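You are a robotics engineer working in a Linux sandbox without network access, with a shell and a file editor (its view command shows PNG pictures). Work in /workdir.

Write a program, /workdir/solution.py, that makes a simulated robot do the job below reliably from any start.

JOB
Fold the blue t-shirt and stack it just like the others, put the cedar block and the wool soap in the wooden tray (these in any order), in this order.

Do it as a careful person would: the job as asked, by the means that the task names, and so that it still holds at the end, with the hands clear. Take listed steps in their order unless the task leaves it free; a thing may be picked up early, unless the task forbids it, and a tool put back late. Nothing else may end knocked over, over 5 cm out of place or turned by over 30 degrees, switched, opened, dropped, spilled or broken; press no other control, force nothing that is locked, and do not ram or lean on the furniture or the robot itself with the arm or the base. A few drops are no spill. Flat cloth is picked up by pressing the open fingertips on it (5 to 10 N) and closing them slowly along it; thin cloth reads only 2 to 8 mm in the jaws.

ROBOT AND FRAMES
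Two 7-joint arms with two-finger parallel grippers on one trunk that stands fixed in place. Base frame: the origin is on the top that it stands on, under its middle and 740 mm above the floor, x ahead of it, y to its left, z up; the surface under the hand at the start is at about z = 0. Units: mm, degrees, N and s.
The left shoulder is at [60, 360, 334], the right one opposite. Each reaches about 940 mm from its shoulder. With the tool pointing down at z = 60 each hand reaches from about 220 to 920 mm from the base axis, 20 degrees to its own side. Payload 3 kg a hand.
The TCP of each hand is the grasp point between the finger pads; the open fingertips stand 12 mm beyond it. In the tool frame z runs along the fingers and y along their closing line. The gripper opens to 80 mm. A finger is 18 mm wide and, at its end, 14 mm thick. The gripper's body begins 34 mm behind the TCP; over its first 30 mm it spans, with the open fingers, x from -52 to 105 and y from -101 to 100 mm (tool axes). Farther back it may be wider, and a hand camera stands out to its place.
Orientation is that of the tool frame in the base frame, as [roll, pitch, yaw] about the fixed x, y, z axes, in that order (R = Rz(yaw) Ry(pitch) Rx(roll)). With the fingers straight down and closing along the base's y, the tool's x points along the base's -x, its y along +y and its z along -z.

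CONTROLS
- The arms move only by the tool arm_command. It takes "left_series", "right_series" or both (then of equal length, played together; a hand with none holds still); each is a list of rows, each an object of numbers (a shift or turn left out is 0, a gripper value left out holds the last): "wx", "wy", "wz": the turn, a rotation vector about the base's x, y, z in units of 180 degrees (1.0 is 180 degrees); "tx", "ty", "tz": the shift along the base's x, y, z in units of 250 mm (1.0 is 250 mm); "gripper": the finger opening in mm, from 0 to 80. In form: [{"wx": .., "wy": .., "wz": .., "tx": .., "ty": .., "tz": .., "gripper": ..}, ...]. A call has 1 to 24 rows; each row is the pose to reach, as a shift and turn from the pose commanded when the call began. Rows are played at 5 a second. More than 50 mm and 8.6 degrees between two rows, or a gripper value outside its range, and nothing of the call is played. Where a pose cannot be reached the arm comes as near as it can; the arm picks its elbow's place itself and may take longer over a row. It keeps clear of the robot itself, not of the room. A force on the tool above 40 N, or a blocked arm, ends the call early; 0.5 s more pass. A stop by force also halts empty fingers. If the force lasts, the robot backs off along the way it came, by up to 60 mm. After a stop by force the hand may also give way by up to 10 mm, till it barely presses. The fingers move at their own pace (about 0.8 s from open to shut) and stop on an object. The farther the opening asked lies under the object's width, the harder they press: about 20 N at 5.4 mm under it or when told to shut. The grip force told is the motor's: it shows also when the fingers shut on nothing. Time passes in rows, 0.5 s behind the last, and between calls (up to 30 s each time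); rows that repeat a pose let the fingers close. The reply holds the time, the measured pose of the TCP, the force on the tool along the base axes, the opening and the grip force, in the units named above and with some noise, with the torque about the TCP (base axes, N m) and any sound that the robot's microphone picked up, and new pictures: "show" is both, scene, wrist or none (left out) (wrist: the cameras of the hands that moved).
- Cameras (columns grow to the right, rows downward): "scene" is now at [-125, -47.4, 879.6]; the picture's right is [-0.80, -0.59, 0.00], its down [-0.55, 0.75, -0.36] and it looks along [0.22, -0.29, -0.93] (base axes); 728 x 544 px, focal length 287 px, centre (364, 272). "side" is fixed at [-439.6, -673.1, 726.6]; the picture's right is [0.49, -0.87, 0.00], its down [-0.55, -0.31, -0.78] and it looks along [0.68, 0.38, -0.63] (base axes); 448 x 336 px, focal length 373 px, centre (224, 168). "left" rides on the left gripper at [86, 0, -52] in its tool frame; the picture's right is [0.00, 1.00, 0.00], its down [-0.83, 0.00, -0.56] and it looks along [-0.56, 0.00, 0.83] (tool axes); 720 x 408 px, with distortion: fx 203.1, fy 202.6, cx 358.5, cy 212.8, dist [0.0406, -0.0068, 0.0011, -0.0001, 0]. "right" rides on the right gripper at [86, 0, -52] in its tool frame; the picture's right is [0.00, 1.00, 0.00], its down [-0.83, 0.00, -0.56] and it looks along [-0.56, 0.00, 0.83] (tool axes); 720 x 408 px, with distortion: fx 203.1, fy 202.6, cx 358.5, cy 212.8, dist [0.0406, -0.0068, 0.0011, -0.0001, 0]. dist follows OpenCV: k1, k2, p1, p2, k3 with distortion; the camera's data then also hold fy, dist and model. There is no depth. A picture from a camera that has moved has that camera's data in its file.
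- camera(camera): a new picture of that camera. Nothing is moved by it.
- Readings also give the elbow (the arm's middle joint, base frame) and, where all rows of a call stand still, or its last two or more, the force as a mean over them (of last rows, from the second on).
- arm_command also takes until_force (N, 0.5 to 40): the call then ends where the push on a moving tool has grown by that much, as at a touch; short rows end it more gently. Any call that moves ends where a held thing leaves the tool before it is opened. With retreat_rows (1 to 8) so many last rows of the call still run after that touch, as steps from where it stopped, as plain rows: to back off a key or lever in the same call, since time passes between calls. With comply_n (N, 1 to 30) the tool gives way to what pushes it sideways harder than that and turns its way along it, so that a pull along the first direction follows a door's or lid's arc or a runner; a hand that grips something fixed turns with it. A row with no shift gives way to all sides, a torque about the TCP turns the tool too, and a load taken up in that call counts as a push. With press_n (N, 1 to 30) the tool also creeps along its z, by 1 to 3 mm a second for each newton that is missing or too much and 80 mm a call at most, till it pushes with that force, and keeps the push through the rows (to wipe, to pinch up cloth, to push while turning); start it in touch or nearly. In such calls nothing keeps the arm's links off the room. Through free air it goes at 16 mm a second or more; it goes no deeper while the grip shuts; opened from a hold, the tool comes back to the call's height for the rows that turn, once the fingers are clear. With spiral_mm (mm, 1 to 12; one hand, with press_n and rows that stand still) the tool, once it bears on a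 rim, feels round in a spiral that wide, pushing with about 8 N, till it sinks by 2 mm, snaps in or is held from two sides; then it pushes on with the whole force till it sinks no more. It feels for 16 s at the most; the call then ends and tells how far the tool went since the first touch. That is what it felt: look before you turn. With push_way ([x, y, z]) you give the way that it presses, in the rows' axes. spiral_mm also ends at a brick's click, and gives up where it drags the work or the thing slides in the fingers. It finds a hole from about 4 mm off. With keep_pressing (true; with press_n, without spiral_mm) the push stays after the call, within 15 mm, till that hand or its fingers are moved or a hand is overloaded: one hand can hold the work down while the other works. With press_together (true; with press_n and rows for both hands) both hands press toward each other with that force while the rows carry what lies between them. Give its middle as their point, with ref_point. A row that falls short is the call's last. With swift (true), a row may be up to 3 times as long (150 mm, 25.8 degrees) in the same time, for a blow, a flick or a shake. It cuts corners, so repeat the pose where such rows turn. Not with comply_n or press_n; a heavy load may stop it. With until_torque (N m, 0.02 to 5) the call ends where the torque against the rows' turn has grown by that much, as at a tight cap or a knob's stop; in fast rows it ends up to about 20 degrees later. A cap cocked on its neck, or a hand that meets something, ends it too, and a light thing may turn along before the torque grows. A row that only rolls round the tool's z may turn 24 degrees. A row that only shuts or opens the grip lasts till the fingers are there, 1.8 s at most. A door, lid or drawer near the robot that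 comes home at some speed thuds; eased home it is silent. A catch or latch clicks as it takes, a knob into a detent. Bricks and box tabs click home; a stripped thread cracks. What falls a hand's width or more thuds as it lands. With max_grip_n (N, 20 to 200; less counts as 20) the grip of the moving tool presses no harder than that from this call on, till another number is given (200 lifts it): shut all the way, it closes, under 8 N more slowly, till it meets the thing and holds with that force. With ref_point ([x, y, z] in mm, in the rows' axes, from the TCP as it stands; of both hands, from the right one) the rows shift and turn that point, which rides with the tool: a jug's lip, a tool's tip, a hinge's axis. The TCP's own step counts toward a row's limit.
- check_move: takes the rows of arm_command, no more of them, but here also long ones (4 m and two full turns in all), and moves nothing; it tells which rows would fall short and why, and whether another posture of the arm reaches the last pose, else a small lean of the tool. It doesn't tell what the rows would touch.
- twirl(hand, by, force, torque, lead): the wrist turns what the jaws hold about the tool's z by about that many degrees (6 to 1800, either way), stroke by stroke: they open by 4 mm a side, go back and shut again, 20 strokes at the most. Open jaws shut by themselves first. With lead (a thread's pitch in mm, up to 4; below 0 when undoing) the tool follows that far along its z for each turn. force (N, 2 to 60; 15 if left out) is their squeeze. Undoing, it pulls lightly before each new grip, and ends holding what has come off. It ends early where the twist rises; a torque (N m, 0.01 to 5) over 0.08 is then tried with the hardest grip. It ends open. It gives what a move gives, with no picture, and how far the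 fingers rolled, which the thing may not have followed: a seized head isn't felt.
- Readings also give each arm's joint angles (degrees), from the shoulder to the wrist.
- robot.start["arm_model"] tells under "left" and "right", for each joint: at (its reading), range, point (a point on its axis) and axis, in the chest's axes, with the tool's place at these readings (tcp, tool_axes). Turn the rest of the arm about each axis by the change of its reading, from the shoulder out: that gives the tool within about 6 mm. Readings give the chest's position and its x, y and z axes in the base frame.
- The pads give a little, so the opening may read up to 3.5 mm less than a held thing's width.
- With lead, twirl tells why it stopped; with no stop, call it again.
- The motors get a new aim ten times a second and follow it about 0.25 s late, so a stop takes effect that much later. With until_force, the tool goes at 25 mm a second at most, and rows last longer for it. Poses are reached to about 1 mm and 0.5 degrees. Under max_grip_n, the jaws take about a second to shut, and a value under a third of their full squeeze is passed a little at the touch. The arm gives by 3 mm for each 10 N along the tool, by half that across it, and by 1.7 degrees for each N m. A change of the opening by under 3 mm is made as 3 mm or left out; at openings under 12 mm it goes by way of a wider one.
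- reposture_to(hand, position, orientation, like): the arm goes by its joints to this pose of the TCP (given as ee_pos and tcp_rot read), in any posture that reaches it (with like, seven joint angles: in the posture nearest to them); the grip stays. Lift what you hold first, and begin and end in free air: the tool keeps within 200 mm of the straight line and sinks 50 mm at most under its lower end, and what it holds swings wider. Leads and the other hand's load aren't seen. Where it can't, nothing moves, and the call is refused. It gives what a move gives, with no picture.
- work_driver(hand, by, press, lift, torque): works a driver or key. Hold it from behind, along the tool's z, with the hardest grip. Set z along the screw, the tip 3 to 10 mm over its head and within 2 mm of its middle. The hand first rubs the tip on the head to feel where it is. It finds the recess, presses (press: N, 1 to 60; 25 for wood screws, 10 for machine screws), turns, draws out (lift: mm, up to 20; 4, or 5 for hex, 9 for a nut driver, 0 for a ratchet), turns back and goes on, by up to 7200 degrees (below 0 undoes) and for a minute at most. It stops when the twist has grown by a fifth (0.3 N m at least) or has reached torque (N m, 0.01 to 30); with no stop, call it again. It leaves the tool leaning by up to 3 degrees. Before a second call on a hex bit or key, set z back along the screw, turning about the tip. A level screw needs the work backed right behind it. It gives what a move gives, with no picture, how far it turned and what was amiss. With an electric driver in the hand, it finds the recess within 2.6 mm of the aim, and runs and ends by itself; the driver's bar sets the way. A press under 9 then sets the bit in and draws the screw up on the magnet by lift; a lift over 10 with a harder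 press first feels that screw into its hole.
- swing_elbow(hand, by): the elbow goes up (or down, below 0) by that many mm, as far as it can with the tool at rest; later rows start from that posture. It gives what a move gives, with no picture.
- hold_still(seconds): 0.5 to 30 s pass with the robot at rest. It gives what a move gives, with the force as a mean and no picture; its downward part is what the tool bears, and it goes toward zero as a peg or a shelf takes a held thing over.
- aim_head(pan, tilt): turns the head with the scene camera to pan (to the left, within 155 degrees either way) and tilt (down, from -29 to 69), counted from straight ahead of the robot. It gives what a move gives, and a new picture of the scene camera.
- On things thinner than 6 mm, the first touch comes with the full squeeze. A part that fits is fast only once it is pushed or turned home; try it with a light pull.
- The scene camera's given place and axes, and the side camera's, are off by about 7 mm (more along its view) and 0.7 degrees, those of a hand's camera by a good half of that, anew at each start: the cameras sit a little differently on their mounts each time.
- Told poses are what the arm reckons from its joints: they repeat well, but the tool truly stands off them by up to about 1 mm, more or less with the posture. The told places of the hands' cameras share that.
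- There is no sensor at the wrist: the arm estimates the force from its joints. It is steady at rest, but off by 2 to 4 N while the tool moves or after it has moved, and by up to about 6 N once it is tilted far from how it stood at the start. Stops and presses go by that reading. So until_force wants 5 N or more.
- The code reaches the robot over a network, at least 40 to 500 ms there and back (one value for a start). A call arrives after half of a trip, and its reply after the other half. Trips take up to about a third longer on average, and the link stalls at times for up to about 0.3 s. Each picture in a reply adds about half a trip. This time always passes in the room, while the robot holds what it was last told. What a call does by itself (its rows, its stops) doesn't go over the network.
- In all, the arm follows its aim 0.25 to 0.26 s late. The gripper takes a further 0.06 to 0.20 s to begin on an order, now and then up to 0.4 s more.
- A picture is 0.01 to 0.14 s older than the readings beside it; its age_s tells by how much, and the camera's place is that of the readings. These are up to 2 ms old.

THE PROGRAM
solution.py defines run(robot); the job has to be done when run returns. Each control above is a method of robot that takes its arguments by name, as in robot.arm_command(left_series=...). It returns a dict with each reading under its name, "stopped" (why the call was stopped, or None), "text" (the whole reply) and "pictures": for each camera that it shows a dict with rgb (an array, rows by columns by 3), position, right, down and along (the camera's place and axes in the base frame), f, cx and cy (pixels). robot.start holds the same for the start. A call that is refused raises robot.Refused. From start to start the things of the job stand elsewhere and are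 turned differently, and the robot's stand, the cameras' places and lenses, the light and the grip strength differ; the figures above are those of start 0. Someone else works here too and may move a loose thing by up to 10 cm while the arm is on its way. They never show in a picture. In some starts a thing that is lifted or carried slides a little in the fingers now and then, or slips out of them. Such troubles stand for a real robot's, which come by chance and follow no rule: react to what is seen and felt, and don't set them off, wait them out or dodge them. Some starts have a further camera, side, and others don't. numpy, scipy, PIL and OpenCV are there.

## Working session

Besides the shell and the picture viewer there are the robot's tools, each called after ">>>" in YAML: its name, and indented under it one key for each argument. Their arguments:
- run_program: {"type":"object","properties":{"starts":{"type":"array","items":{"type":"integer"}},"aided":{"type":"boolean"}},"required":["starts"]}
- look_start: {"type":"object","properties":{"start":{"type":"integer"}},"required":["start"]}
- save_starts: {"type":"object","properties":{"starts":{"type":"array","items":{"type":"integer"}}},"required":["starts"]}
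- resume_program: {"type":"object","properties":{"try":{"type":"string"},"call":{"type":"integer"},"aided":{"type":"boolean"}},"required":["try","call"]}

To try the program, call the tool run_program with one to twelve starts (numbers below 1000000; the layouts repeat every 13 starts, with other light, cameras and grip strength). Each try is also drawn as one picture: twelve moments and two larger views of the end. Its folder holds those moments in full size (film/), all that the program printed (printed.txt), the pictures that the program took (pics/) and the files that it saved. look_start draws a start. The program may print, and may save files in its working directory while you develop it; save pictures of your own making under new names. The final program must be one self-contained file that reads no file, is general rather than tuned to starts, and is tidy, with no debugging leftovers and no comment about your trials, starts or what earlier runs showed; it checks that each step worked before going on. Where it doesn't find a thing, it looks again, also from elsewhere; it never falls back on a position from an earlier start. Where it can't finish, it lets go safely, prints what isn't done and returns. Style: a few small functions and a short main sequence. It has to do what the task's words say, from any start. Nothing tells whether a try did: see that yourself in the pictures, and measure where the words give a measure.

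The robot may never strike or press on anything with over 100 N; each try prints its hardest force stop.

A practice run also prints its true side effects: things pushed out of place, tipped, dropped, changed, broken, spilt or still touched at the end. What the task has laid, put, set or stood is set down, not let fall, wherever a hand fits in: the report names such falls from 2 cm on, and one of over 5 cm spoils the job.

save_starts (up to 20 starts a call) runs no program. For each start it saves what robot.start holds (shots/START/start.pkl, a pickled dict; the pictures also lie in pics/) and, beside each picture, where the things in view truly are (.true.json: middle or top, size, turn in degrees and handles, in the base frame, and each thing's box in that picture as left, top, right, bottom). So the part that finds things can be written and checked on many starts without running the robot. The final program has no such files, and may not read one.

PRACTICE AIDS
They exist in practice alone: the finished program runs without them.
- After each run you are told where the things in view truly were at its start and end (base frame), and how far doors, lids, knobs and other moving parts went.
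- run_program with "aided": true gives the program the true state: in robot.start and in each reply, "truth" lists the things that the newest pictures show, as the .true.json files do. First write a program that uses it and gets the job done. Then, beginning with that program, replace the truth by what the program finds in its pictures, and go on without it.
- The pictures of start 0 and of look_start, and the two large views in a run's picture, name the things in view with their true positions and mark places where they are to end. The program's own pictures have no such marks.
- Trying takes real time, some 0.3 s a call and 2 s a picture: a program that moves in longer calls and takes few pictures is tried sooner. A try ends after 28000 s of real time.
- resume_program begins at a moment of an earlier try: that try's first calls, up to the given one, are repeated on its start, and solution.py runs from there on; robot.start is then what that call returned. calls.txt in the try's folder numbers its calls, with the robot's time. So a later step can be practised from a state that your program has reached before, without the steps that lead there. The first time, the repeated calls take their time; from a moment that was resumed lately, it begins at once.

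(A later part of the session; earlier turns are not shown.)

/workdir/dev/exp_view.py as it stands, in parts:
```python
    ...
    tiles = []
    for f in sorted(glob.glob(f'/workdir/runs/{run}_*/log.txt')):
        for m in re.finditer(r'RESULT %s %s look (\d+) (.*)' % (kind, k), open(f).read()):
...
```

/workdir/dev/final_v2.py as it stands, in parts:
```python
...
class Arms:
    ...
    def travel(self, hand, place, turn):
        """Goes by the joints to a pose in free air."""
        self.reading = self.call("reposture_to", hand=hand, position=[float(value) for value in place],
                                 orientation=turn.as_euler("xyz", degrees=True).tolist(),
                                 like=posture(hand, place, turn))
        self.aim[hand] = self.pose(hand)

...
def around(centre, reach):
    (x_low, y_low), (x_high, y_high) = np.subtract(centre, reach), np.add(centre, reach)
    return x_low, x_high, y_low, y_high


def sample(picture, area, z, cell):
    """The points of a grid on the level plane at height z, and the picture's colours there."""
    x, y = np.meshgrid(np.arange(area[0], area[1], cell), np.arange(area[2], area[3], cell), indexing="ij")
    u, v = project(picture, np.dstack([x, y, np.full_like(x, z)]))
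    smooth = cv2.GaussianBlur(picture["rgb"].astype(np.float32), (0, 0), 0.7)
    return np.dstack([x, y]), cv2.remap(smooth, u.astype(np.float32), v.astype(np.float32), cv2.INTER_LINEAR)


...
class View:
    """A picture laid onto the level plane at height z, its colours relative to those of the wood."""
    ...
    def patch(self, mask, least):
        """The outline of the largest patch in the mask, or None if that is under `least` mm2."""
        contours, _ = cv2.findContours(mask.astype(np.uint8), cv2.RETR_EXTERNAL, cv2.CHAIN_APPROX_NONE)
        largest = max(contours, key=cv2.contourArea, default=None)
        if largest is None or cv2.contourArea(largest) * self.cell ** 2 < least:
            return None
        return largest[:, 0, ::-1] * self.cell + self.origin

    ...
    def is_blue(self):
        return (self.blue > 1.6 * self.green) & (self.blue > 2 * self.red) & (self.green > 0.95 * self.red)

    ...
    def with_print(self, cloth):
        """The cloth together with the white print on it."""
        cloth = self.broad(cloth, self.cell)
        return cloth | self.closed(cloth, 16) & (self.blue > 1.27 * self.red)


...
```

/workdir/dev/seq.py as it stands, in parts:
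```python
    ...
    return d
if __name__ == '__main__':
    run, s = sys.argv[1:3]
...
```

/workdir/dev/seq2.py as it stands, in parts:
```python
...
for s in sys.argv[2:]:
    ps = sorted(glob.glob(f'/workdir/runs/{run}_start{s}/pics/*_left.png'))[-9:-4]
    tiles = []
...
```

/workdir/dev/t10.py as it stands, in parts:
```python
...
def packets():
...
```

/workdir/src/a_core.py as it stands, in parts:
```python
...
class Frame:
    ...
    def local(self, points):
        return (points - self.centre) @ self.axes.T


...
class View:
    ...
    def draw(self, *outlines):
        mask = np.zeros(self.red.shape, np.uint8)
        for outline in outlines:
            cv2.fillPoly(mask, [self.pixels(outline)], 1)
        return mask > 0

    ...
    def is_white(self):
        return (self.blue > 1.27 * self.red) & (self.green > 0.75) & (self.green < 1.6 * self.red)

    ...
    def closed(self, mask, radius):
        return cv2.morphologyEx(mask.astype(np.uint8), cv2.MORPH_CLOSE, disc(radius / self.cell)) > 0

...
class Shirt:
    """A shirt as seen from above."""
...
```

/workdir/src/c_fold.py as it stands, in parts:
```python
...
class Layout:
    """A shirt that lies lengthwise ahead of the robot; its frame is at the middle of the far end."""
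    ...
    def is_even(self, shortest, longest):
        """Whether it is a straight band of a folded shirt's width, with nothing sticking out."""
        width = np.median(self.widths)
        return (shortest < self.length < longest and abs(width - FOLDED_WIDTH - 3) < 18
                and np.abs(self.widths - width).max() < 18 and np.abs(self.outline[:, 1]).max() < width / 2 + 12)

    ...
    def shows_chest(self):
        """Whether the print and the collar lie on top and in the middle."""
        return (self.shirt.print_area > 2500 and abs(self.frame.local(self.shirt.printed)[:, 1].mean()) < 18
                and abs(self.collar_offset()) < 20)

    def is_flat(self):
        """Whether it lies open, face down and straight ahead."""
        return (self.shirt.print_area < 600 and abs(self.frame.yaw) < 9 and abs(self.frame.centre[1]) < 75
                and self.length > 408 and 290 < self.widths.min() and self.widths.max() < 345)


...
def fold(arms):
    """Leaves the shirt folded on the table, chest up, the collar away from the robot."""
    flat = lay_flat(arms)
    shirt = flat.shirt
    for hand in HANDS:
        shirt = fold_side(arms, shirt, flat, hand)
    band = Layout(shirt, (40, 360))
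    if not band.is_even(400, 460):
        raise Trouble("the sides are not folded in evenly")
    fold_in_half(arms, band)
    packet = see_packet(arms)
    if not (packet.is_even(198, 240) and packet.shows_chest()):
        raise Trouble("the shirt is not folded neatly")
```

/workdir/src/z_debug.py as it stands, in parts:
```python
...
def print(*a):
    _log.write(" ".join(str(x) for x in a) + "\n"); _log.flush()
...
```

```bash
cd /workdir && python3 - <<'E'
def calls(d):
    out=[];t0=0
    for l in open(d+'/calls.txt'):
        p=l.split()
        if len(p)>=4 and p[0].isdigit():
            t=float(p[1]); out.append((int(p[0]),p[3],t-t0)); t0=t
    return out
for s in (115,118,122,117):
  for r in ('043','044'):
    try: c=calls(f'runs/{r}_start{s}')
    except Exception: continue
    print('==',r,s)
    seg=[];
    for n,k,dt in c:
        if k=='camera':
            if n<=50: print(' ',n,' '.join(seg))
            seg=[]
        else: seg.append(('R' if k.startswith('rep') else '')+'%.1f'%dt)
E
grep -n "^>\|#" runs/044_start118/log.txt | sed -n 1,110p | sed -E 's/ q\[[^]]*\]//g' | cut -c1-170
```

```text
== 043 115
  4 R1.1 R2.5 R2.6
  7 R2.5 R2.7
  18 R2.6 4.2 1.4 2.5 3.2 3.7 2.2 1.7 R1.7 R2.7
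  29 R2.8 3.8 1.3 1.8 3.8 3.7 2.2 1.7 R1.4 R2.6
  43 R2.8 3.4 1.3 2.0 2.7 1.7 1.6 3.6 2.1 1.4 R2.2 R2.3 R2.7
== 044 115
  4 R1.0 R2.4 R2.7
  7 R2.7 R2.7
  18 R2.6 4.2 1.4 2.3 3.2 3.8 2.1 1.7 R1.8 R2.6
  29 R2.8 3.9 1.4 5.5 3.8 3.8 2.1 1.2 R1.5 R2.6
  43 R2.7 3.6 1.4 1.9 2.6 1.8 1.6 3.5 2.2 1.3 R2.3 R2.0 R2.8
== 043 118
  5 2.7 R2.4 R2.5 R2.8
  8 R3.2 R2.9
  19 R3.0 4.4 1.6 2.9 3.6 4.0 2.4 1.9 R1.9 R3.0
  30 R3.1 4.6 1.6 1.2 4.5 4.1 2.4 1.6 R1.7 R2.9
  44 R3.1 3.8 1.6 5.8 2.9 2.1 1.8 3.8 2.4 1.7 R2.5 R2.4 R3.0
== 044 118
  5 2.7 R2.5 R2.6 R2.9
  8 R3.1 R2.9
  19 R3.0 4.4 1.6 3.0 3.4 4.0 2.5 1.4 R1.9 R3.0
  30 R3.2 4.1 1.6 5.8 4.0 4.0 2.3 1.4 R1.7 R2.9
  44 R3.1 3.6 1.6 5.8 2.8 2.2 1.8 3.8 2.4 1.6 R2.3 R2.3 R3.0
== 043 122
  4 R1.1 R2.5 R2.6
  7 R2.7 R2.9
  18 R2.8 4.0 1.4 5.6 3.3 3.7 2.2 1.7 R1.8 R2.6
  29 R2.8 3.8 1.3 2.0 3.7 3.9 2.2 1.3 R1.4 R2.6
  43 R2.7 3.5 1.4 5.6 2.6 1.6 1.6 3.6 2.1 1.4 R2.1 R2.1 R2.7
== 044 122
  4 R1.8 R2.7 R2.7
  7 R2.5 R3.5
  18 R2.6 4.0 2.1 2.2 3.7 3.8 2.2 2.4 R2.6 R3.4
  29 R2.8 4.6 1.4 1.8 4.0 3.9 2.1 1.2 R2.1 R2.6
  43 R3.5 4.2 1.3 5.6 2.5 2.1 1.6 3.5 2.2 1.4 R2.9 R2.0 R2.8
== 043 117
  4 R1.2 R2.5 R2.8
  7 R3.1 R2.6
  18 R2.8 4.4 1.5 2.9 1.8 1.8 1.3 1.4 R2.4 R2.7
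  21 R3.0 R3.5
  32 R3.6 4.3 1.5 2.7 3.5 3.9 2.3 2.6 R1.7 R2.8
  43 R2.9 4.0 1.5 5.7 4.8 4.1 2.3 1.3 R1.6 R2.9
1:> fold  
2:    #1 3   r [429, -480, 300] w79.9 f[-3, 0, 0]
3:    #2 5 reposture_to  r [430, -480, 300] w79.9 f[-1, 1, 0]
4:    #3 8 reposture_to  l [430, 481, 300] w79.9 f[0, 0, 0]
5:    #4 11 reposture_to  l [380, -40, 420] w79.9 f[1, 1, 0]
6:LOOK 1 #5 [([[251, -129, 1], [179, -139, 1], [123, -36, 1], [227, -211, 1]], [88, -112, 5], 111.0)]
7:    #6 14 reposture_to  l [430, 481, 300] w79.9 f[0, 0, -1]
8:> loosen  Shirt<centre=[165, -139] print_area=4588> 
9:    #7 17 reposture_to  l [245, -139, 330] w79.9 f[-1, 1, -1]
10:LOOK 2 #8 [([[251, -129, 1], [179, -139, 1], [123, -36, 1], [227, -211, 1]], [88, -112, 5], 111.0)]
11:    #9 20 reposture_to  l [430, 481, 300] w79.9 f[0, 1, 0]
12:> drag_out  left [172, -136] -60 1 {opening:70,heights:(72,45,17,14)}
13:> pinch  {left:([172, -136],R)} {opening:70,heights:(72,45,17,14)}
14:    #10 25   l [171, -137, 106] w70.0 f[-1, 1, -2]
15:    #11 26   l [172, -136, 72] w70.0 f[1, 1, -1]
16:    #12 29   l [172, -136, 72] w4.3 f[1, 1, -1]
17:> trail  left 1 
18:    #13 33   l [420, -110, 560] w4.1 f[1, 0, -2]
19:    #14 37   l [420, 279, 29] w4.1 f[1, -1, 5]
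20:    #15 39   l [420, 310, 62] w18.4 f[0, 0, 0]
24:    #16 40   l [419, 310, 160] w79.9 f[0, 0, -1]
25:    #17 42 reposture_to  l [430, 480, 300] w79.9 f[0, 0, 0]
26:    #18 45 reposture_to  l [510, 0, 420] w79.9 f[-1, 1, -1]
27:LOOK 3 #19 [([[421, 226, 1], [420, 193, 19], [382, 71, 1], [476, 166, 1]], [469, 100, 11], 57.0)]
28:    #20 49 reposture_to  l [430, 480, 300] w79.9 f[-1, 0, 0]
29:> drag_out  right [388, 80] -106 -1 
30:> pinch  {right:([388, 80],R)} 
31:    #21 53   r [388, 80, 49] w46.1 f[-1, 2, 0]
32:    #22 55   r [388, 81, 15] w46.1 f[0, 0, 5]
33:    #23 60   r [389, 81, 15] w5.0 f[0, -2, 5]
34:> trail  right -1 
35:    #24 64   r [420, 109, 560] w4.9 f[0, 1, -2]
36:    #25 68   r [419, -281, 31] w4.9 f[-2, 2, 1]
37:    #26 71   r [419, -310, 65] w18.9 f[-1, 2, 1]
40:    #27 72   r [420, -310, 160] w79.7 f[0, 1, -1]
41:    #28 74 reposture_to  r [430, -480, 300] w79.7 f[1, 1, -1]
42:    #29 77 reposture_to  l [510, 0, 420] w79.9 f[1, 1, 0]
43:LOOK 4 #30 [([[449, 156, 2], [396, 5, 10], [417, -301, 9], [436, 45, 1]], [382, -95, 30], 50.0)]
44:    #31 80 reposture_to  l [430, 480, 300] w79.9 f[0, 1, -1]
45:> spread  ([444, 127],[432, -297]) 482 330 
46:> pinch  {left:((444,127),R),right:((432,-297),R)} 46 
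47:    #32 84   l [444, 126, 49] w46.1 f[0, 0, 0] r [431, -296, 49] w45.7 f[-1, 1, 1]
48:    #33 85   l [445, 127, 14] w46.1 f[0, 0, 3] r [432, -297, 14] w45.7 f[-1, 0, 1]
49:    #34 91   l [444, 127, 14] w5.0 f[0, 1, 3] r [432, -297, 14] w4.3 f[-2, 0, 2]
50:    #35 94   l [400, 205, 379] w4.9 f[0, 0, -1] r [399, -204, 379] w4.3 f[2, 0, 0]
51:    #36 96   l [400, 240, 379] w4.9 f[0, -1, -1] r [400, -240, 380] w4.3 f[0, 3, -1]
52:    #37 98   l [303, 241, 380] w4.9 f[0, -1, -2] r [303, -240, 380] w4.3 f[1, 2, -1]
53:    #38 102   l [608, 241, 20] w4.9 f[0, -1, 0] r [608, -240, 20] w4.3 f[-2, 2, 0]
54:    #39 104   l [638, 241, 54] w18.9 f[-1, 1, -1] r [637, -241, 54] w18.4 f[2, 1, -1]
56:    #40 106   l [638, 241, 159] w79.6 f[0, 0, -2] r [638, -241, 160] w79.7 f[0, 1, -2]
57:    #41 108 reposture_to  r [429, -480, 300] w79.7 f[0, 1, 2]
58:    #42 110 reposture_to  l [430, 480, 300] w79.6 f[1, 0, -1]
59:    #43 113 reposture_to  l [510, 0, 420] w79.6 f[0, 0, -1]
60:LOOK 5 #44 [([[643, 269, 12], [454, 52, 14], [629, -244, 20], [371, 122, 1]], [435, -118, 2], 29.0)]
61:    #45 116 reposture_to  l [430, 480, 300] w79.6 f[0, 0, -1]
63:> fold_fit Shirt<centre=[528, -2] print_area=1896> ([626, 241],[626, -241]) 
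65:> spread  ([386, 109],[629, -233]) 462 330 
66:> pinch  {left:((386,109),R),right:((629,-233),R)} 46 
67:    #46 121   l [387, 108, 49] w45.5 f[1, 2, 0] r [630, -233, 49] w45.7 f[-1, 1, 1]
68:    #47 123   l [386, 109, 15] w45.5 f[-1, -1, 2] r [629, -233, 14] w45.7 f[0, 0, 2]
69:    #48 125   l [387, 110, 15] w3.8 f[0, 0, 3] r [630, -233, 14] w3.1 f[0, 0, 2]
70:    #49 128   l [399, 203, 380] w3.8 f[0, 0, -1] r [400, -202, 380] w3.1 f[-2, 1, -1]
71:    #50 130   l [400, 230, 379] w3.8 f[-1, -1, -1] r [400, -230, 380] w3.1 f[0, 5, -1]
72:    #51 132   l [303, 231, 380] w3.8 f[0, -1, -1] r [303, -231, 380] w3.1 f[0, 3, 1]
73:    #52 136   l [608, 231, 20] w3.8 f[-1, 0, -1] r [608, -231, 20] w3.1 f[-3, 2, -2]
74:    #53 138   l [638, 231, 54] w17.8 f[0, 1, -1] r [638, -231, 54] w16.9 f[-1, 0, 0]
76:    #54 140   l [638, 231, 159] w79.6 f[0, 0, -1] r [638, -231, 160] w79.9 f[-2, 1, -1]
77:    #55 142 reposture_to  r [430, -480, 300] w79.9 f[0, 0, 1]
78:    #56 144 reposture_to  l [430, 480, 300] w79.6 f[0, 0, 0]
79:    #57 147 reposture_to  l [510, 0, 420] w79.6 f[1, 1, 0]
80:LOOK 6 #58 [([[318, 160, 14], [334, -151, 6], [636, -229, 11], [622, 245, 8]], [535, 3, 6], 26.0)]
81:    #59 150 reposture_to  l [429, 480, 300] w79.6 f[0, 1, 0]
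83:> fold_fit Shirt<centre=[489, 3] print_area=8320> ([626, 231],[626, -231]) 
85:> spread  ([343, -134],[326, 133]) 296 443 {opening:34}
86:> pinch  {left:((326,133),R),right:((343,-134),R)} 34 
87:    #60 155   l [327, 132, 49] w33.7 f[0, 0, 0] r [343, -133, 49] w33.7 f[-3, 1, 1]
88:    #61 156   l [326, 133, 15] w33.7 f[-1, 0, 3] r [343, -133, 16] w33.7 f[-1, 0, 7]
89:    #62 158   l [326, 133, 15] w2.2 f[0, 0, 3] r [343, -133, 16] w2.5 f[1, 1, 6]
90:    #63 161   l [400, 126, 493] w2.0 f[-1, 0, -1] r [400, -126, 492] w2.5 f[-2, 0, -2]
91:    #64 162   l [401, 147, 493] w2.0 f[-1, -2, -1] r [399, -147, 492] w2.5 f[-1, 2, -1]
92:    #65 165   l [191, 148, 493] w2.0 f[1, -1, -1] r [190, -147, 493] w2.5 f[0, 2, -1]
93:    #66 170   l [608, 147, 20] w2.0 f[-1, -1, 0] r [608, -147, 20] w2.5 f[0, 1, 2]
94:    #67 172   l [639, 148, 54] w16.0 f[0, 0, -1] r [638, -147, 54] w16.6 f[0, 2, -1]
96:    #68 174   l [639, 147, 160] w79.7 f[0, 0, -1] r [638, -148, 160] w79.9 f[0, 0, 0]
97:    #69 176 reposture_to  r [430, -480, 300] w79.9 f[0, 0, 0]
98:    #70 179 reposture_to  l [430, 480, 300] w79.7 f[0, 0, 0]
99:    #71 182 reposture_to  l [510, -1, 420] w79.7 f[0, 1, 0]
100:LOOK 7 #72 [([[625, 152, 7], [634, -153, 9], [346, -199, 9], [287, 206, 1]], [202, -19, 3], 32.0)]
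101:    #73 185 reposture_to  l [430, 480, 300] w79.7 f[1, 1, -1]
104:> draw_sleeves  Layout<shirt=Shirt<centre=[422, -7] printed=[] print_area=0> frame=Frame<centre=[632, -5] yaw=2.54 axes=[[1, 0], [0, 1]]> length=437> 
105:> scoop  {left:([303, 186],R,[0, 1]),right:([351, -188],R,[0, -1])} {opening:36}
106:    #74 187 reposture_to  l [340, 205, 134] w79.7 f[0, 1, -1]
107:    #75 189 reposture_to  r [352, -207, 133] w79.9 f[1, 0, 1]
108:    #76 191   l [302, 206, 49] w35.8 f[0, 1, -1] r [352, -207, 48] w35.6 f[-2, -1, 1]
109:    #77 192   l [302, 206, 15] w35.8 f[-1, -1, 3] r [354, -207, 17] w35.6 f[-2, 0, 17]
110:    #78 194   l [303, 188, 15] w3.1 f[0, 2, 4] r [352, -189, 17] w2.9 f[-1, -3, 14]
111:    #79 195   l [303, 189, 21] w3.1 f[-2, 0, -1] r [352, -189, 22] w2.7 f[-1, 0, -1]
112:    #80 198   l [299, 200, 22] w3.1 f[0, 1, -2] r [319, -237, 22] w2.7 f[-1, 3, -1]
113:    #81 199   l [299, 200, 17] w3.1 f[0, 1, -1] r [319, -238, 18] w2.7 f[-2, 2, 2]
114:    #82 202   l [298, 220, 51] w16.9 f[0, 1, -1] r [320, -258, 52] w16.7 f[0, 3, 0]
115:    #83 204   l [347, 220, 159] w79.6 f[1, 0, -1] r [364, -257, 161] w79.9 f[-2, 2, -1]
116:    #84 205 reposture_to  r [430, -480, 300] w79.9 f[0, 3, 1]
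117:    #85 208 reposture_to  l [430, 480, 300] w79.6 f[0, 0, 1]
118:    #86 212 reposture_to  l [509, 0, 420] w79.6 f[0, 0, -1]
119:LOOK 8 #87 [([[620, 142, 6], [624, -160, 9], [312, -249, 1], [285, 211, 1]], [203, -22, 6], 20.0)]
120:    #88 215 reposture_to  l [429, 480, 300] w79.6 f[-1, -1, -1]
122:> fold_side  Shirt<centre=[412, -17] printed=[] print_area=0> Layout<shirt=Shirt<centre=[412, -17] printed=[] print_area=0> frame=Frame<centre=[624, -12] yaw=1.64 axe
123:> scoop  {left:([317, 184],R,[0, 1]),right:([599, 112],R,[0, 1])} 
124:    #89 217 reposture_to  l [341, 207, 133] w79.6 f[0, 1, 0]
125:    #90 220 reposture_to  r [598, 135, 133] w79.9 f[0, 0, -1]
```

```bash
cd /workdir && cat > solution.py <<'E'
def run(robot):
    print(robot.start["text"][:700])
E
```

```text
(no output)
```

>>> resume_program:
  try: "043_start118"
  call: 50
  aided: true

```text
start 118: the program ran to its end; ended at 132 s after 0 calls; force stops 1, the hardest at 40 N; side effects: dyed tee is still touched; picture: runs/046_start118/film.png
truly, at the start (base frame, mm): blue tie-dyed t-shirt middle [172.0, -134.0, 32.0], its own corners (two of the hem, then the upper outer ends) [[251.0, -129.0, 1.0], [179.0, -139.0, 1.0], [123.0, -36.0, 1.0], [227.0, -211.0, 1.0]], the middle of its top edge [88.0, -112.0, 5.0], 21% lying open; cedar block middle [299.0, -473.0, 10.0], turned -111.0 degrees; market tray top [120.0, -618.0, 6.0], turned -90.0 degrees; wool soap middle [399.0, -484.0, 10.0], turned -97.0 degrees; folded teal t-shirt middle [116.0, -582.0, 37.0], turned -89.0 degrees; folded purple t-shirt middle [124.0, -580.0, 16.0], turned -90.0 degrees; wooden tray middle [120.0, -618.0, 11.0], turned -90.0 degrees
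truly, at the end (base frame, mm): blue tie-dyed t-shirt middle [402.0, 4.0, 273.0], its own corners (two of the hem, then the upper outer ends) [[381.0, 156.0, 62.0], [411.0, -146.0, 70.0], [398.0, -252.0, 378.0], [398.0, 254.0, 374.0]], the middle of its top edge [369.0, -1.0, 307.0], 15% lying open; cedar block middle [299.0, -473.0, 10.0], turned -111.0 degrees; market tray top [120.0, -618.0, 6.0], turned -90.0 degrees; wool soap middle [399.0, -484.0, 10.0], turned -97.0 degrees
time: 131.8
left_ee_pos: [399.8, 231.0, 379.5]
left_tcp_rot: [179.9, 0.2, 90.2]
left_ft_force: [0.2, -0.4, -0.5]
left_moment: [-0.24, -0.19, 0.0]
left_grip_width: 4.1
left_gripper_force: 9.1
left_joint angles: [10.1, -35.6, 9.1, 145.0, 5.8, 70.1, -74.2]
left_elbow: [-58.2, 368.1, 638.0]
right_ee_pos: [400.5, -230.8, 380.0]
right_tcp_rot: [179.9, 0.1, -89.8]
right_ft_force: [-1.4, 4.0, 0.6]
right_moment: [-0.42, 0.01, 0.01]
right_grip_width: 4.3
right_gripper_force: 42.5
right_joint angles: [4.5, -36.0, 13.8, 144.6, 8.6, 70.8, -77.3]
right_elbow: [-62.0, -349.8, 637.1]
left joints allow a turn about the tool's z of: [200.0, -230.0]
right joints allow a turn about the tool's z of: [230.0, -200
```

```bash
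cd /workdir && cp dev/final_v2.py solution.py
```

```text
(no output)
```

```bash
cd /workdir && cat > solution.py <<'E'
def run(robot):
    print(robot.start["stopped"], robot.start["text"][:400])
E
```

```text
(no output)
```

>>> resume_program:
  try: "043_start118"
  call: 23
  aided: true

```text
start 118: the program ran to its end; ended at 57 s after 0 calls; force stops 1, the hardest at 40 N; side effects: dyed tee is still touched; picture: runs/047_start118/film.png
truly, at the start (base frame, mm): blue tie-dyed t-shirt middle [172.0, -134.0, 32.0], its own corners (two of the hem, then the upper outer ends) [[251.0, -129.0, 1.0], [179.0, -139.0, 1.0], [123.0, -36.0, 1.0], [227.0, -211.0, 1.0]], the middle of its top edge [88.0, -112.0, 5.0], 21% lying open; cedar block middle [299.0, -473.0, 10.0], turned -111.0 degrees; market tray top [120.0, -618.0, 6.0], turned -90.0 degrees; wool soap middle [399.0, -484.0, 10.0], turned -97.0 degrees; folded teal t-shirt middle [116.0, -582.0, 37.0], turned -89.0 degrees; folded purple t-shirt middle [124.0, -580.0, 16.0], turned -90.0 degrees; wooden tray middle [120.0, -618.0, 11.0], turned -90.0 degrees
truly, at the end (base frame, mm): blue tie-dyed t-shirt middle [435.0, 204.0, 20.0], its own corners (two of the hem, then the upper outer ends) [[404.0, 221.0, 2.0], [415.0, 184.0, 22.0], [386.0, 53.0, 3.0], [464.0, 167.0, 1.0]], the middle of its top edge [451.0, 103.0, 7.0], 26% lying open; cedar block middle [299.0, -473.0, 10.0], turned -111.0 degrees; market tray top [120.0, -618.0, 6.0], turned -90.0 degrees; wool soap middle [399.0, -484.0, 10.0], turned -97.0 degrees
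stopped in row 1 (right hand): the force on the tool passed its limit at 40 N (the readings are from after the stop); the commanded pose is now the measured one time: 56.6
left_ee_pos: [429.7, 480.0, 299.9]
left_tcp_rot: [180.0, 0.1, -180.0]
left_ft_force: [-0.3, 1.3, -0.4]
left_mean force: [-0.05, 1.23, -0.26]
left_moment: [-0.22, -0.17, 0.07]
left_grip_width: 79.9
left_gripper_force: 0.1
left_joint angles: [-19.5, -25.9, 1.5, 150.1, 0.8, 55.8, -18.7]
left_elbow: [0.8, 337.1, 654.0]
right_ee_pos: [392.4, 70.4, 14.0]
right_tcp_rot: [-179.9, 0.2, -109.7]
r
```

```bash
cd /workdir && cp dev/final_v2.py solution.py
```

```text
(no output)
```

```bash
cd /workdir && cat > dev/packets.py <<'E'
import sys, glob, json, pickle
import numpy as np, cv2
import importlib.util
spec = importlib.util.spec_from_file_location('sol', '/workdir/dev/final_v2.py'); S = importlib.util.module_from_spec(spec); spec.loader.exec_module(S)
def load(p):
    d = json.load(open(p[:-4] + '.json'))
    for k in ('position','right','down','along'): d[k] = np.array(d[k], float)
    d['rgb'] = cv2.imread(p)[..., ::-1].copy()
    return d
def top(pic, c, z, r=135, cell=1.0):
    xy, rgb = S.sample(pic, S.around(c, r), z, cell)
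    return np.clip(rgb, 0, 255).astype(np.uint8)[::-1, ::-1, ::-1].copy()
def items(pattern):
    for d in sorted(glob.glob(pattern)):
        lefts = sorted(glob.glob(d + '/pics/*_left.png'))
        pk = [p for p in lefts if abs(load(p)['position'][2] - 380) < 30 and abs(load(p)['position'][1]) < 8 and load(p)['position'][0] > 400]
        yield d.split('/')[-1], pk, lefts[-1]
if __name__ == '__main__':
    tiles = []
    for pat in sys.argv[1:]:
        for name, pk, last in items(pat):
            lefts = sorted(glob.glob('/workdir/runs/' + name + '/pics/*_left.png'))
            pair = []
            for p, z in ((lefts[-2], 20), (lefts[-1], 68)):
                pic = load(p)
                v = S.View(pic, z)
                o = v.patch(v.with_print(v.is_blue()), 8000)
                if o is None: pair.append(np.zeros((270, 270, 3), np.uint8)); continue
                pair.append(top(pic, (o.min(0) + o.max(0)) / 2, z))
            t = np.hstack(pair); cv2.putText(t, name, (4, 14), 0, 0.5, (0, 0, 0), 1); tiles.append(t)
    while len(tiles) % 3: tiles.append(np.zeros_like(tiles[0]))
    cv2.imwrite('/workdir/dev/packets.png', np.vstack([np.hstack(tiles[i:i+3]) for i in range(0, len(tiles), 3)]))
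E
python3 dev/packets.py 'runs/043_*'
```

```text
(no output)
```

View /workdir/dev/packets.png

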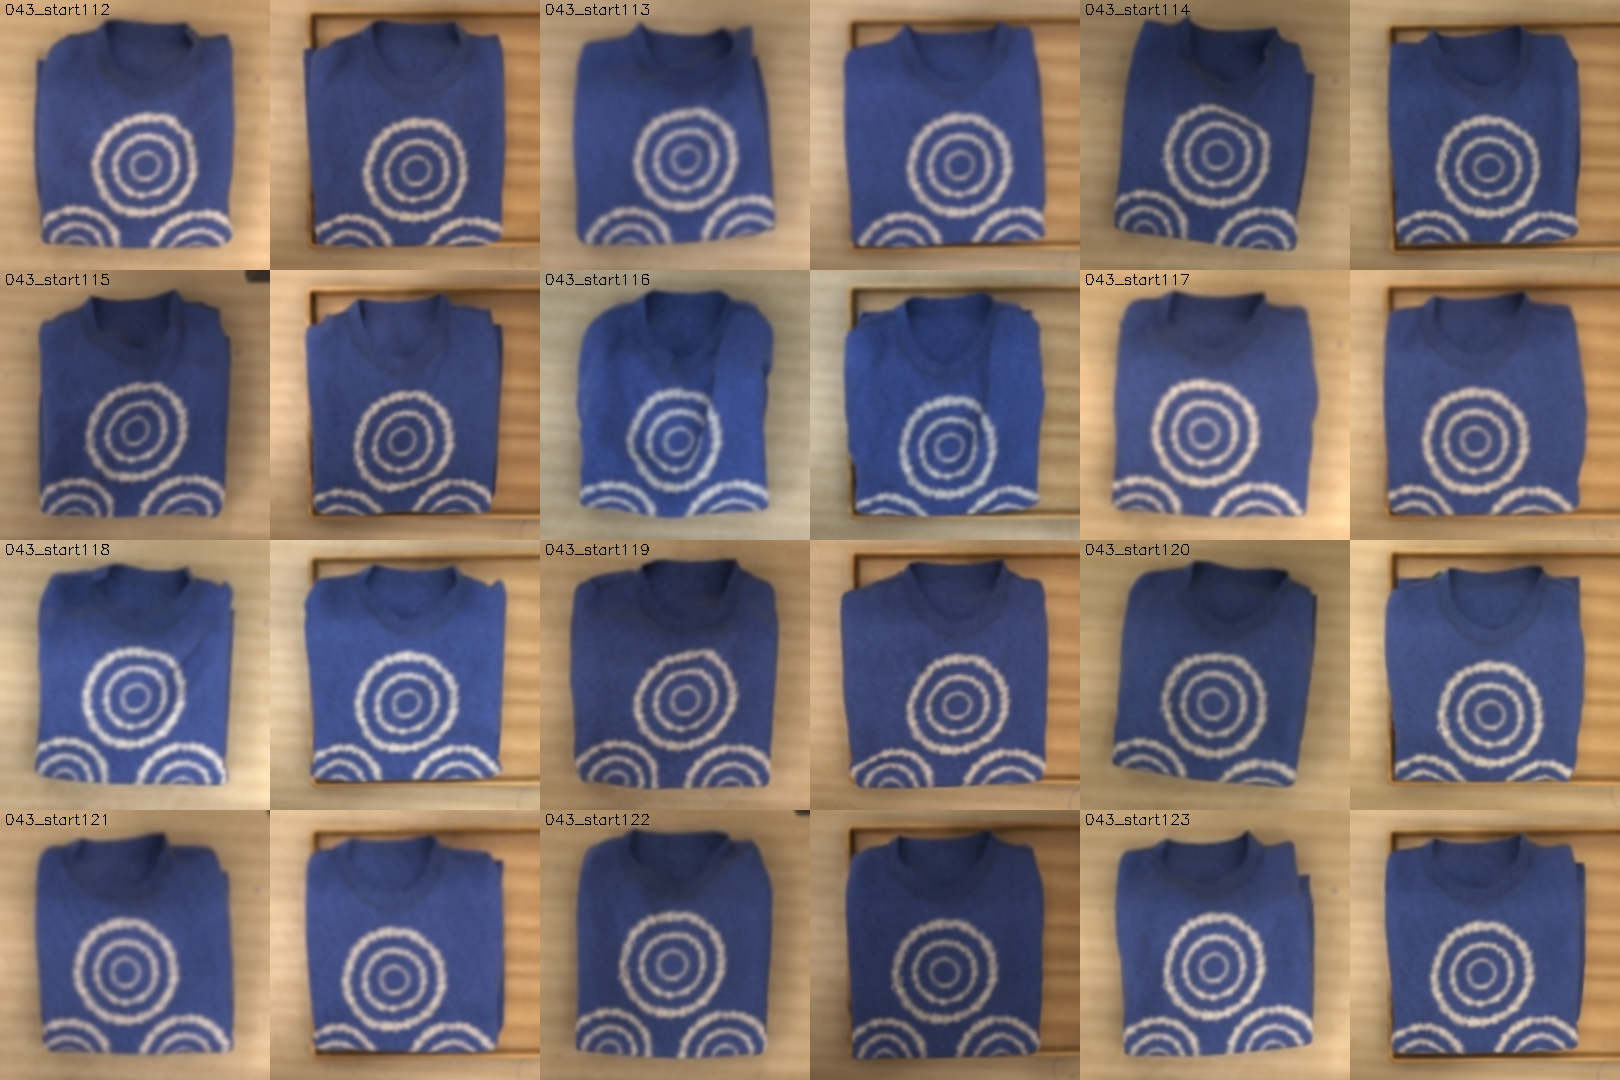

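```bash
cd /workdir && cat > dev/ringw.py <<'E'
import sys, glob
sys.path.insert(0, '/workdir/dev')
from packets import *
for d in sorted(glob.glob('/workdir/runs/04[034]_*')):
    out = []
    for p in sorted(glob.glob(d + '/pics/*_left.png')):
        pic = load(p)
        x, y, z = pic['position']
        if not (300 < z < 330 and abs(y) < 8 and x > 560): continue
        v = S.View(pic, 20)
        o = v.patch(v.with_print(v.is_blue()), 8000)
        if o is None: continue
        L = S.Layout(S.Shirt(v, o), (45, 180))
        if not (L.is_even(198, 240) and L.shows_chest()): out.append('(rej)'); continue
        ring = v.patch(v.closed(v.draw(o) & v.is_white(), 4), 1000)
        loc = L.frame.local(ring)
        pr = L.frame.local(L.shirt.printed)
        mid = pr[pr[:, 0] > -165]
        out.append('%s w%.0f l%.0f | %.0f' % (p[-12:-9], np.ptp(loc[:, 1]), np.ptp(loc[:, 0]), np.ptp(np.percentile(mid[:, 1], (1, 99)))))
    print(d[-12:], out)
E
python3 - <<'E'
import json,glob
for p in sorted(glob.glob('/workdir/runs/043_start116/pics/*_left.json')): print(p[-13:], [round(x) for x in json.load(open(p))['position']])
E
python3 dev/ringw.py
```

```text
000_left.json [463, -110, 329]
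005_left.json [319, -40, 500]
009_left.json [182, -135, 410]
024_left.json [449, 0, 501]
039_left.json [449, -1, 501]
058_left.json [449, 0, 501]
077_left.json [449, 0, 501]
094_left.json [449, 0, 501]
112_left.json [449, 0, 500]
131_left.json [449, 0, 501]
151_left.json [449, 0, 501]
167_left.json [470, 0, 380]
204_left.json [469, 0, 380]
226_left.json [257, 6, 411]
229_left.json [469, -1, 381]
248_left.json [258, 6, 411]
040_start102 []
040_start103 []
040_start104 []
040_start105 []
040_start106 []
040_start107 []
040_start108 []
040_start109 []
040_start110 []
040_start111 []
043_start112 []
043_start113 []
043_start114 []
043_start115 []
043_start116 []
043_start117 []
043_start118 []
043_start119 []
043_start120 []
043_start121 []
043_start122 []
043_start123 []
044_start115 []
044_start116 []
044_start118 []
044_start122 []
```

```bash
cd /workdir && sed -i 's/if not (300 < z < 330 and abs(y) < 8 and x > 560): continue/if not (370 < z < 390 and abs(y) < 8 and x > 460): continue/' dev/ringw.py && python3 dev/ringw.py
```

```text
040_start102 ['662 w105 l105 | 103', '697 w105 l104 | 103', '719 w105 l104 | 103']
040_start103 ['167 w107 l107 | 103', '217 w107 l107 | 103', '242 w107 l107 | 103']
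040_start104 ['166 w103 l104 | 127', '204 w103 l104 | 127', '228 w103 l104 | 127']
040_start105 ['167 w103 l105 | 112', '216 w103 l105 | 110', '241 w105 l105 | 109']
040_start106 ['168 w104 l100 | 102', '206 w104 l100 | 102', '230 w104 l100 | 104']
040_start107 ['168 w106 l104 | 102', '232 w106 l104 | 102', '256 w106 l104 | 102']
040_start108 ['620 w106 l106 | 103', '655 w106 l106 | 103', '678 w106 l106 | 103']
040_start109 ['168 w102 l99 | 100', '206 w102 l99 | 99', '230 w102 l100 | 99']
040_start110 ['167 w103 l105 | 99', '205 w103 l105 | 100', '229 w103 l105 | 100']
040_start111 ['168 w104 l106 | 104', '205 w104 l106 | 104', '230 w104 l106 | 104']
043_start112 ['168 w102 l102 | 102', '205 w102 l102 | 102', '229 w102 l102 | 102']
043_start113 ['168 w103 l100 | 101', '(rej)', '(rej)']
043_start114 ['168 w104 l100 | 102', '205 w105 l100 | 102', '230 w104 l100 | 102']
043_start115 ['167 w98 l96 | 96', '215 w98 l97 | 97', '240 w98 l97 | 98']
043_start116 ['167 w92 l100 | 90', '204 w94 l100 | 90', '229 w94 l100 | 91']
043_start117 ['842 w106 l106 | 102', '877 w106 l106 | 102', '899 w106 l106 | 102']
043_start118 ['169 w102 l100 | 100', '207 w102 l98 | 100', '232 w102 l100 | 100']
043_start119 ['167 w102 l99 | 100', '204 w102 l99 | 100', '229 w102 l99 | 100']
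043_start120 ['338 w103 l104 | 100', '374 w103 l104 | 100', '397 w104 l104 | 101']
043_start121 ['168 w104 l105 | 100', '217 w104 l105 | 101', '242 w104 l106 | 101']
043_start122 ['168 w104 l104 | 102', '216 w104 l104 | 102', '241 w104 l104 | 102']
043_start123 ['167 w101 l104 | 104', '204 w101 l104 | 99', '228 w141 l137 | 102']
044_start115 ['166 w99 l100 | 97', '204 w100 l100 | 97', '228 w101 l100 | 98']
044_start116 ['169 w105 l103 | 103', '218 w107 l103 | 103', '242 w106 l103 | 103']
044_start118 ['170 w104 l104 | 100', '249 w104 l104 | 100', '273 w104 l106 | 100']
044_start122 ['168 w58 l62 | 94', '217 w96 l102 | 94', '241 w98 l102 | 94']
```

```bash
cd /workdir && cat > dev/ringw.py <<'E'
import sys, glob, os, pickle
sys.path.insert(0, '/workdir/dev')
from packets import *
res = []
for d in sorted(glob.glob('/workdir/runs/0[2-4]*_*')):
    seen = 0
    for p in sorted(glob.glob(d + '/pics/*_left.png')):
        j = json.load(open(p[:-4] + '.json'))
        x, y, z = j['position']
        if not (370 < z < 390 and abs(y) < 8 and x > 460): continue
        pic = load(p)
        v = S.View(pic, 20)
        o = v.patch(v.with_print(v.is_blue()), 8000)
        if o is None: continue
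        try: L = S.Layout(S.Shirt(v, o), (45, 180))
        except Exception: continue
        if not (L.is_even(198, 240) and L.shows_chest()): continue
        u, w = L.frame.local(L.shirt.printed).T
        wd = np.ptp(np.percentile(w[u > np.percentile(u, 98) - 72], (1, 99)))
        t = top(pic, (o.min(0) + o.max(0)) / 2, 20)
        cv2.putText(t, '%s %.1f' % (d[-12:].strip('/s'), wd), (4, 14), 0, 0.5, (0, 0, 0), 1)
        res.append((wd, d[-12:], t))
        break
res.sort(key=lambda r: r[0])
print(len(res), [(round(r[0], 1)) for r in res])
tiles = [r[2] for r in res[:18]]
cv2.imwrite('/workdir/dev/packets.png', np.vstack([np.hstack(tiles[i:i+6]) for i in range(0, 18, 6)]))
E
python3 dev/ringw.py
```

```text
65 [np.float64(90.0), np.float64(93.3), np.float64(94.1), np.float64(96.0), np.float64(96.0), np.float64(97.0), np.float64(97.3), np.float64(97.3), np.float64(97.4), np.float64(97.6), np.float64(98.0), np.float64(98.0), np.float64(98.1), np.float64(98.2), np.float64(98.3), np.float64(98.4), np.float64(98.4), np.float64(98.7), np.float64(99.0), np.float64(99.0), np.float64(99.0), np.float64(99.7), np.float64(99.7), np.float64(99.8), np.float64(99.9), np.float64(99.9), np.float64(100.0), np.float64(100.0), np.float64(100.0), np.float64(100.1), np.float64(100.2), np.float64(100.2), np.float64(100.3), np.float64(100.4), np.float64(100.6), np.float64(100.6), np.float64(101.4), np.float64(101.8), np.float64(101.8), np.float64(101.9), np.float64(101.9), np.float64(102.0), np.float64(102.0), np.float64(102.1), np.float64(102.1), np.float64(102.1), np.float64(102.2), np.float64(102.3), np.float64(102.5), np.float64(102.5), np.float64(102.7), np.float64(103.0), np.float64(103.2), np.float64(103.5), np.float64(103.7), np.float64(103.7), np.float64(103.9), np.float64(104.0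), np.float64(104.0), np.float64(104.0), np.float64(104.4), np.float64(104.4), np.float64(105.8), np.float64(106.0), np.float64(107.6)]
```

View /workdir/dev/packets.png

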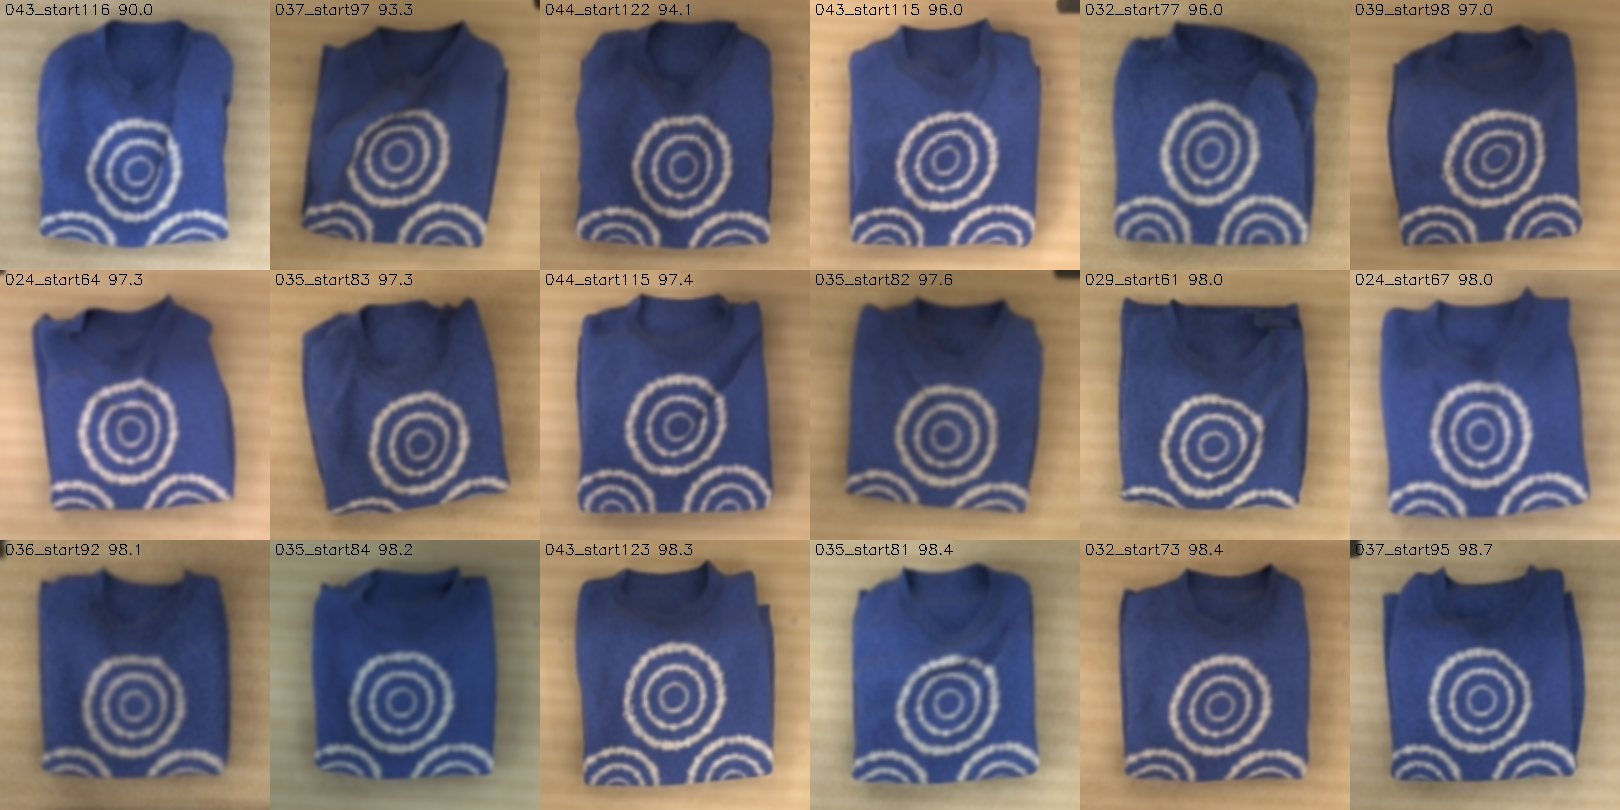

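```bash
cd /workdir && python3 - <<'E'
p='src/c_fold.py'; s=open(p).read()
old='''    def is_flat(self):
        """Whether it lies open, face down and straight ahead."""'''
new='''    def is_smooth(self):
        """Whether the ring printed on the chest has its full width, of which a crease would take some."""
        u, v = self.frame.local(self.shirt.printed).T
        return np.ptp(np.percentile(v[u > np.percentile(u, 98) - 72], (1, 99))) > 94

'''+old
assert s.count(old)==1; s=s.replace(old,new)
old='packet.is_even(198, 240) and packet.shows_chest()):'
assert s.count(old)==1; s=s.replace(old,'packet.is_even(198, 240) and packet.shows_chest() and packet.is_smooth()):')
open(p,'w').write(s)
E
cat src/[a-w]_*.py > solution.py && cp solution.py dev/final_v3.py && diff dev/final_v2.py solution.py; python3 - <<'E'
import sys; sys.path.insert(0,'/workdir/dev'); sys.path.insert(0,'/workdir')
from packets import load
import solution as S
for p in ('runs/043_start116/pics/167_left.png','runs/043_start118/pics/169_left.png'):
    v=S.View(load(p),20); L=S.Layout(S.Shirt(v,v.patch(v.with_print(v.is_blue()),8000)),(45,180)); print(p,L.is_smooth())
E
```

```text
606a607,611
>     def is_smooth(self):
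>         """Whether the ring printed on the chest has its full width, of which a crease would take some."""
>         u, v = self.frame.local(self.shirt.printed).T
>         return np.ptp(np.percentile(v[u > np.percentile(u, 98) - 72], (1, 99))) > 94
> 
713c718
<     if not (packet.is_even(198, 240) and packet.shows_chest()):
---
>     if not (packet.is_even(198, 240) and packet.shows_chest() and packet.is_smooth()):
runs/043_start116/pics/167_left.png False
runs/043_start118/pics/169_left.png True
```

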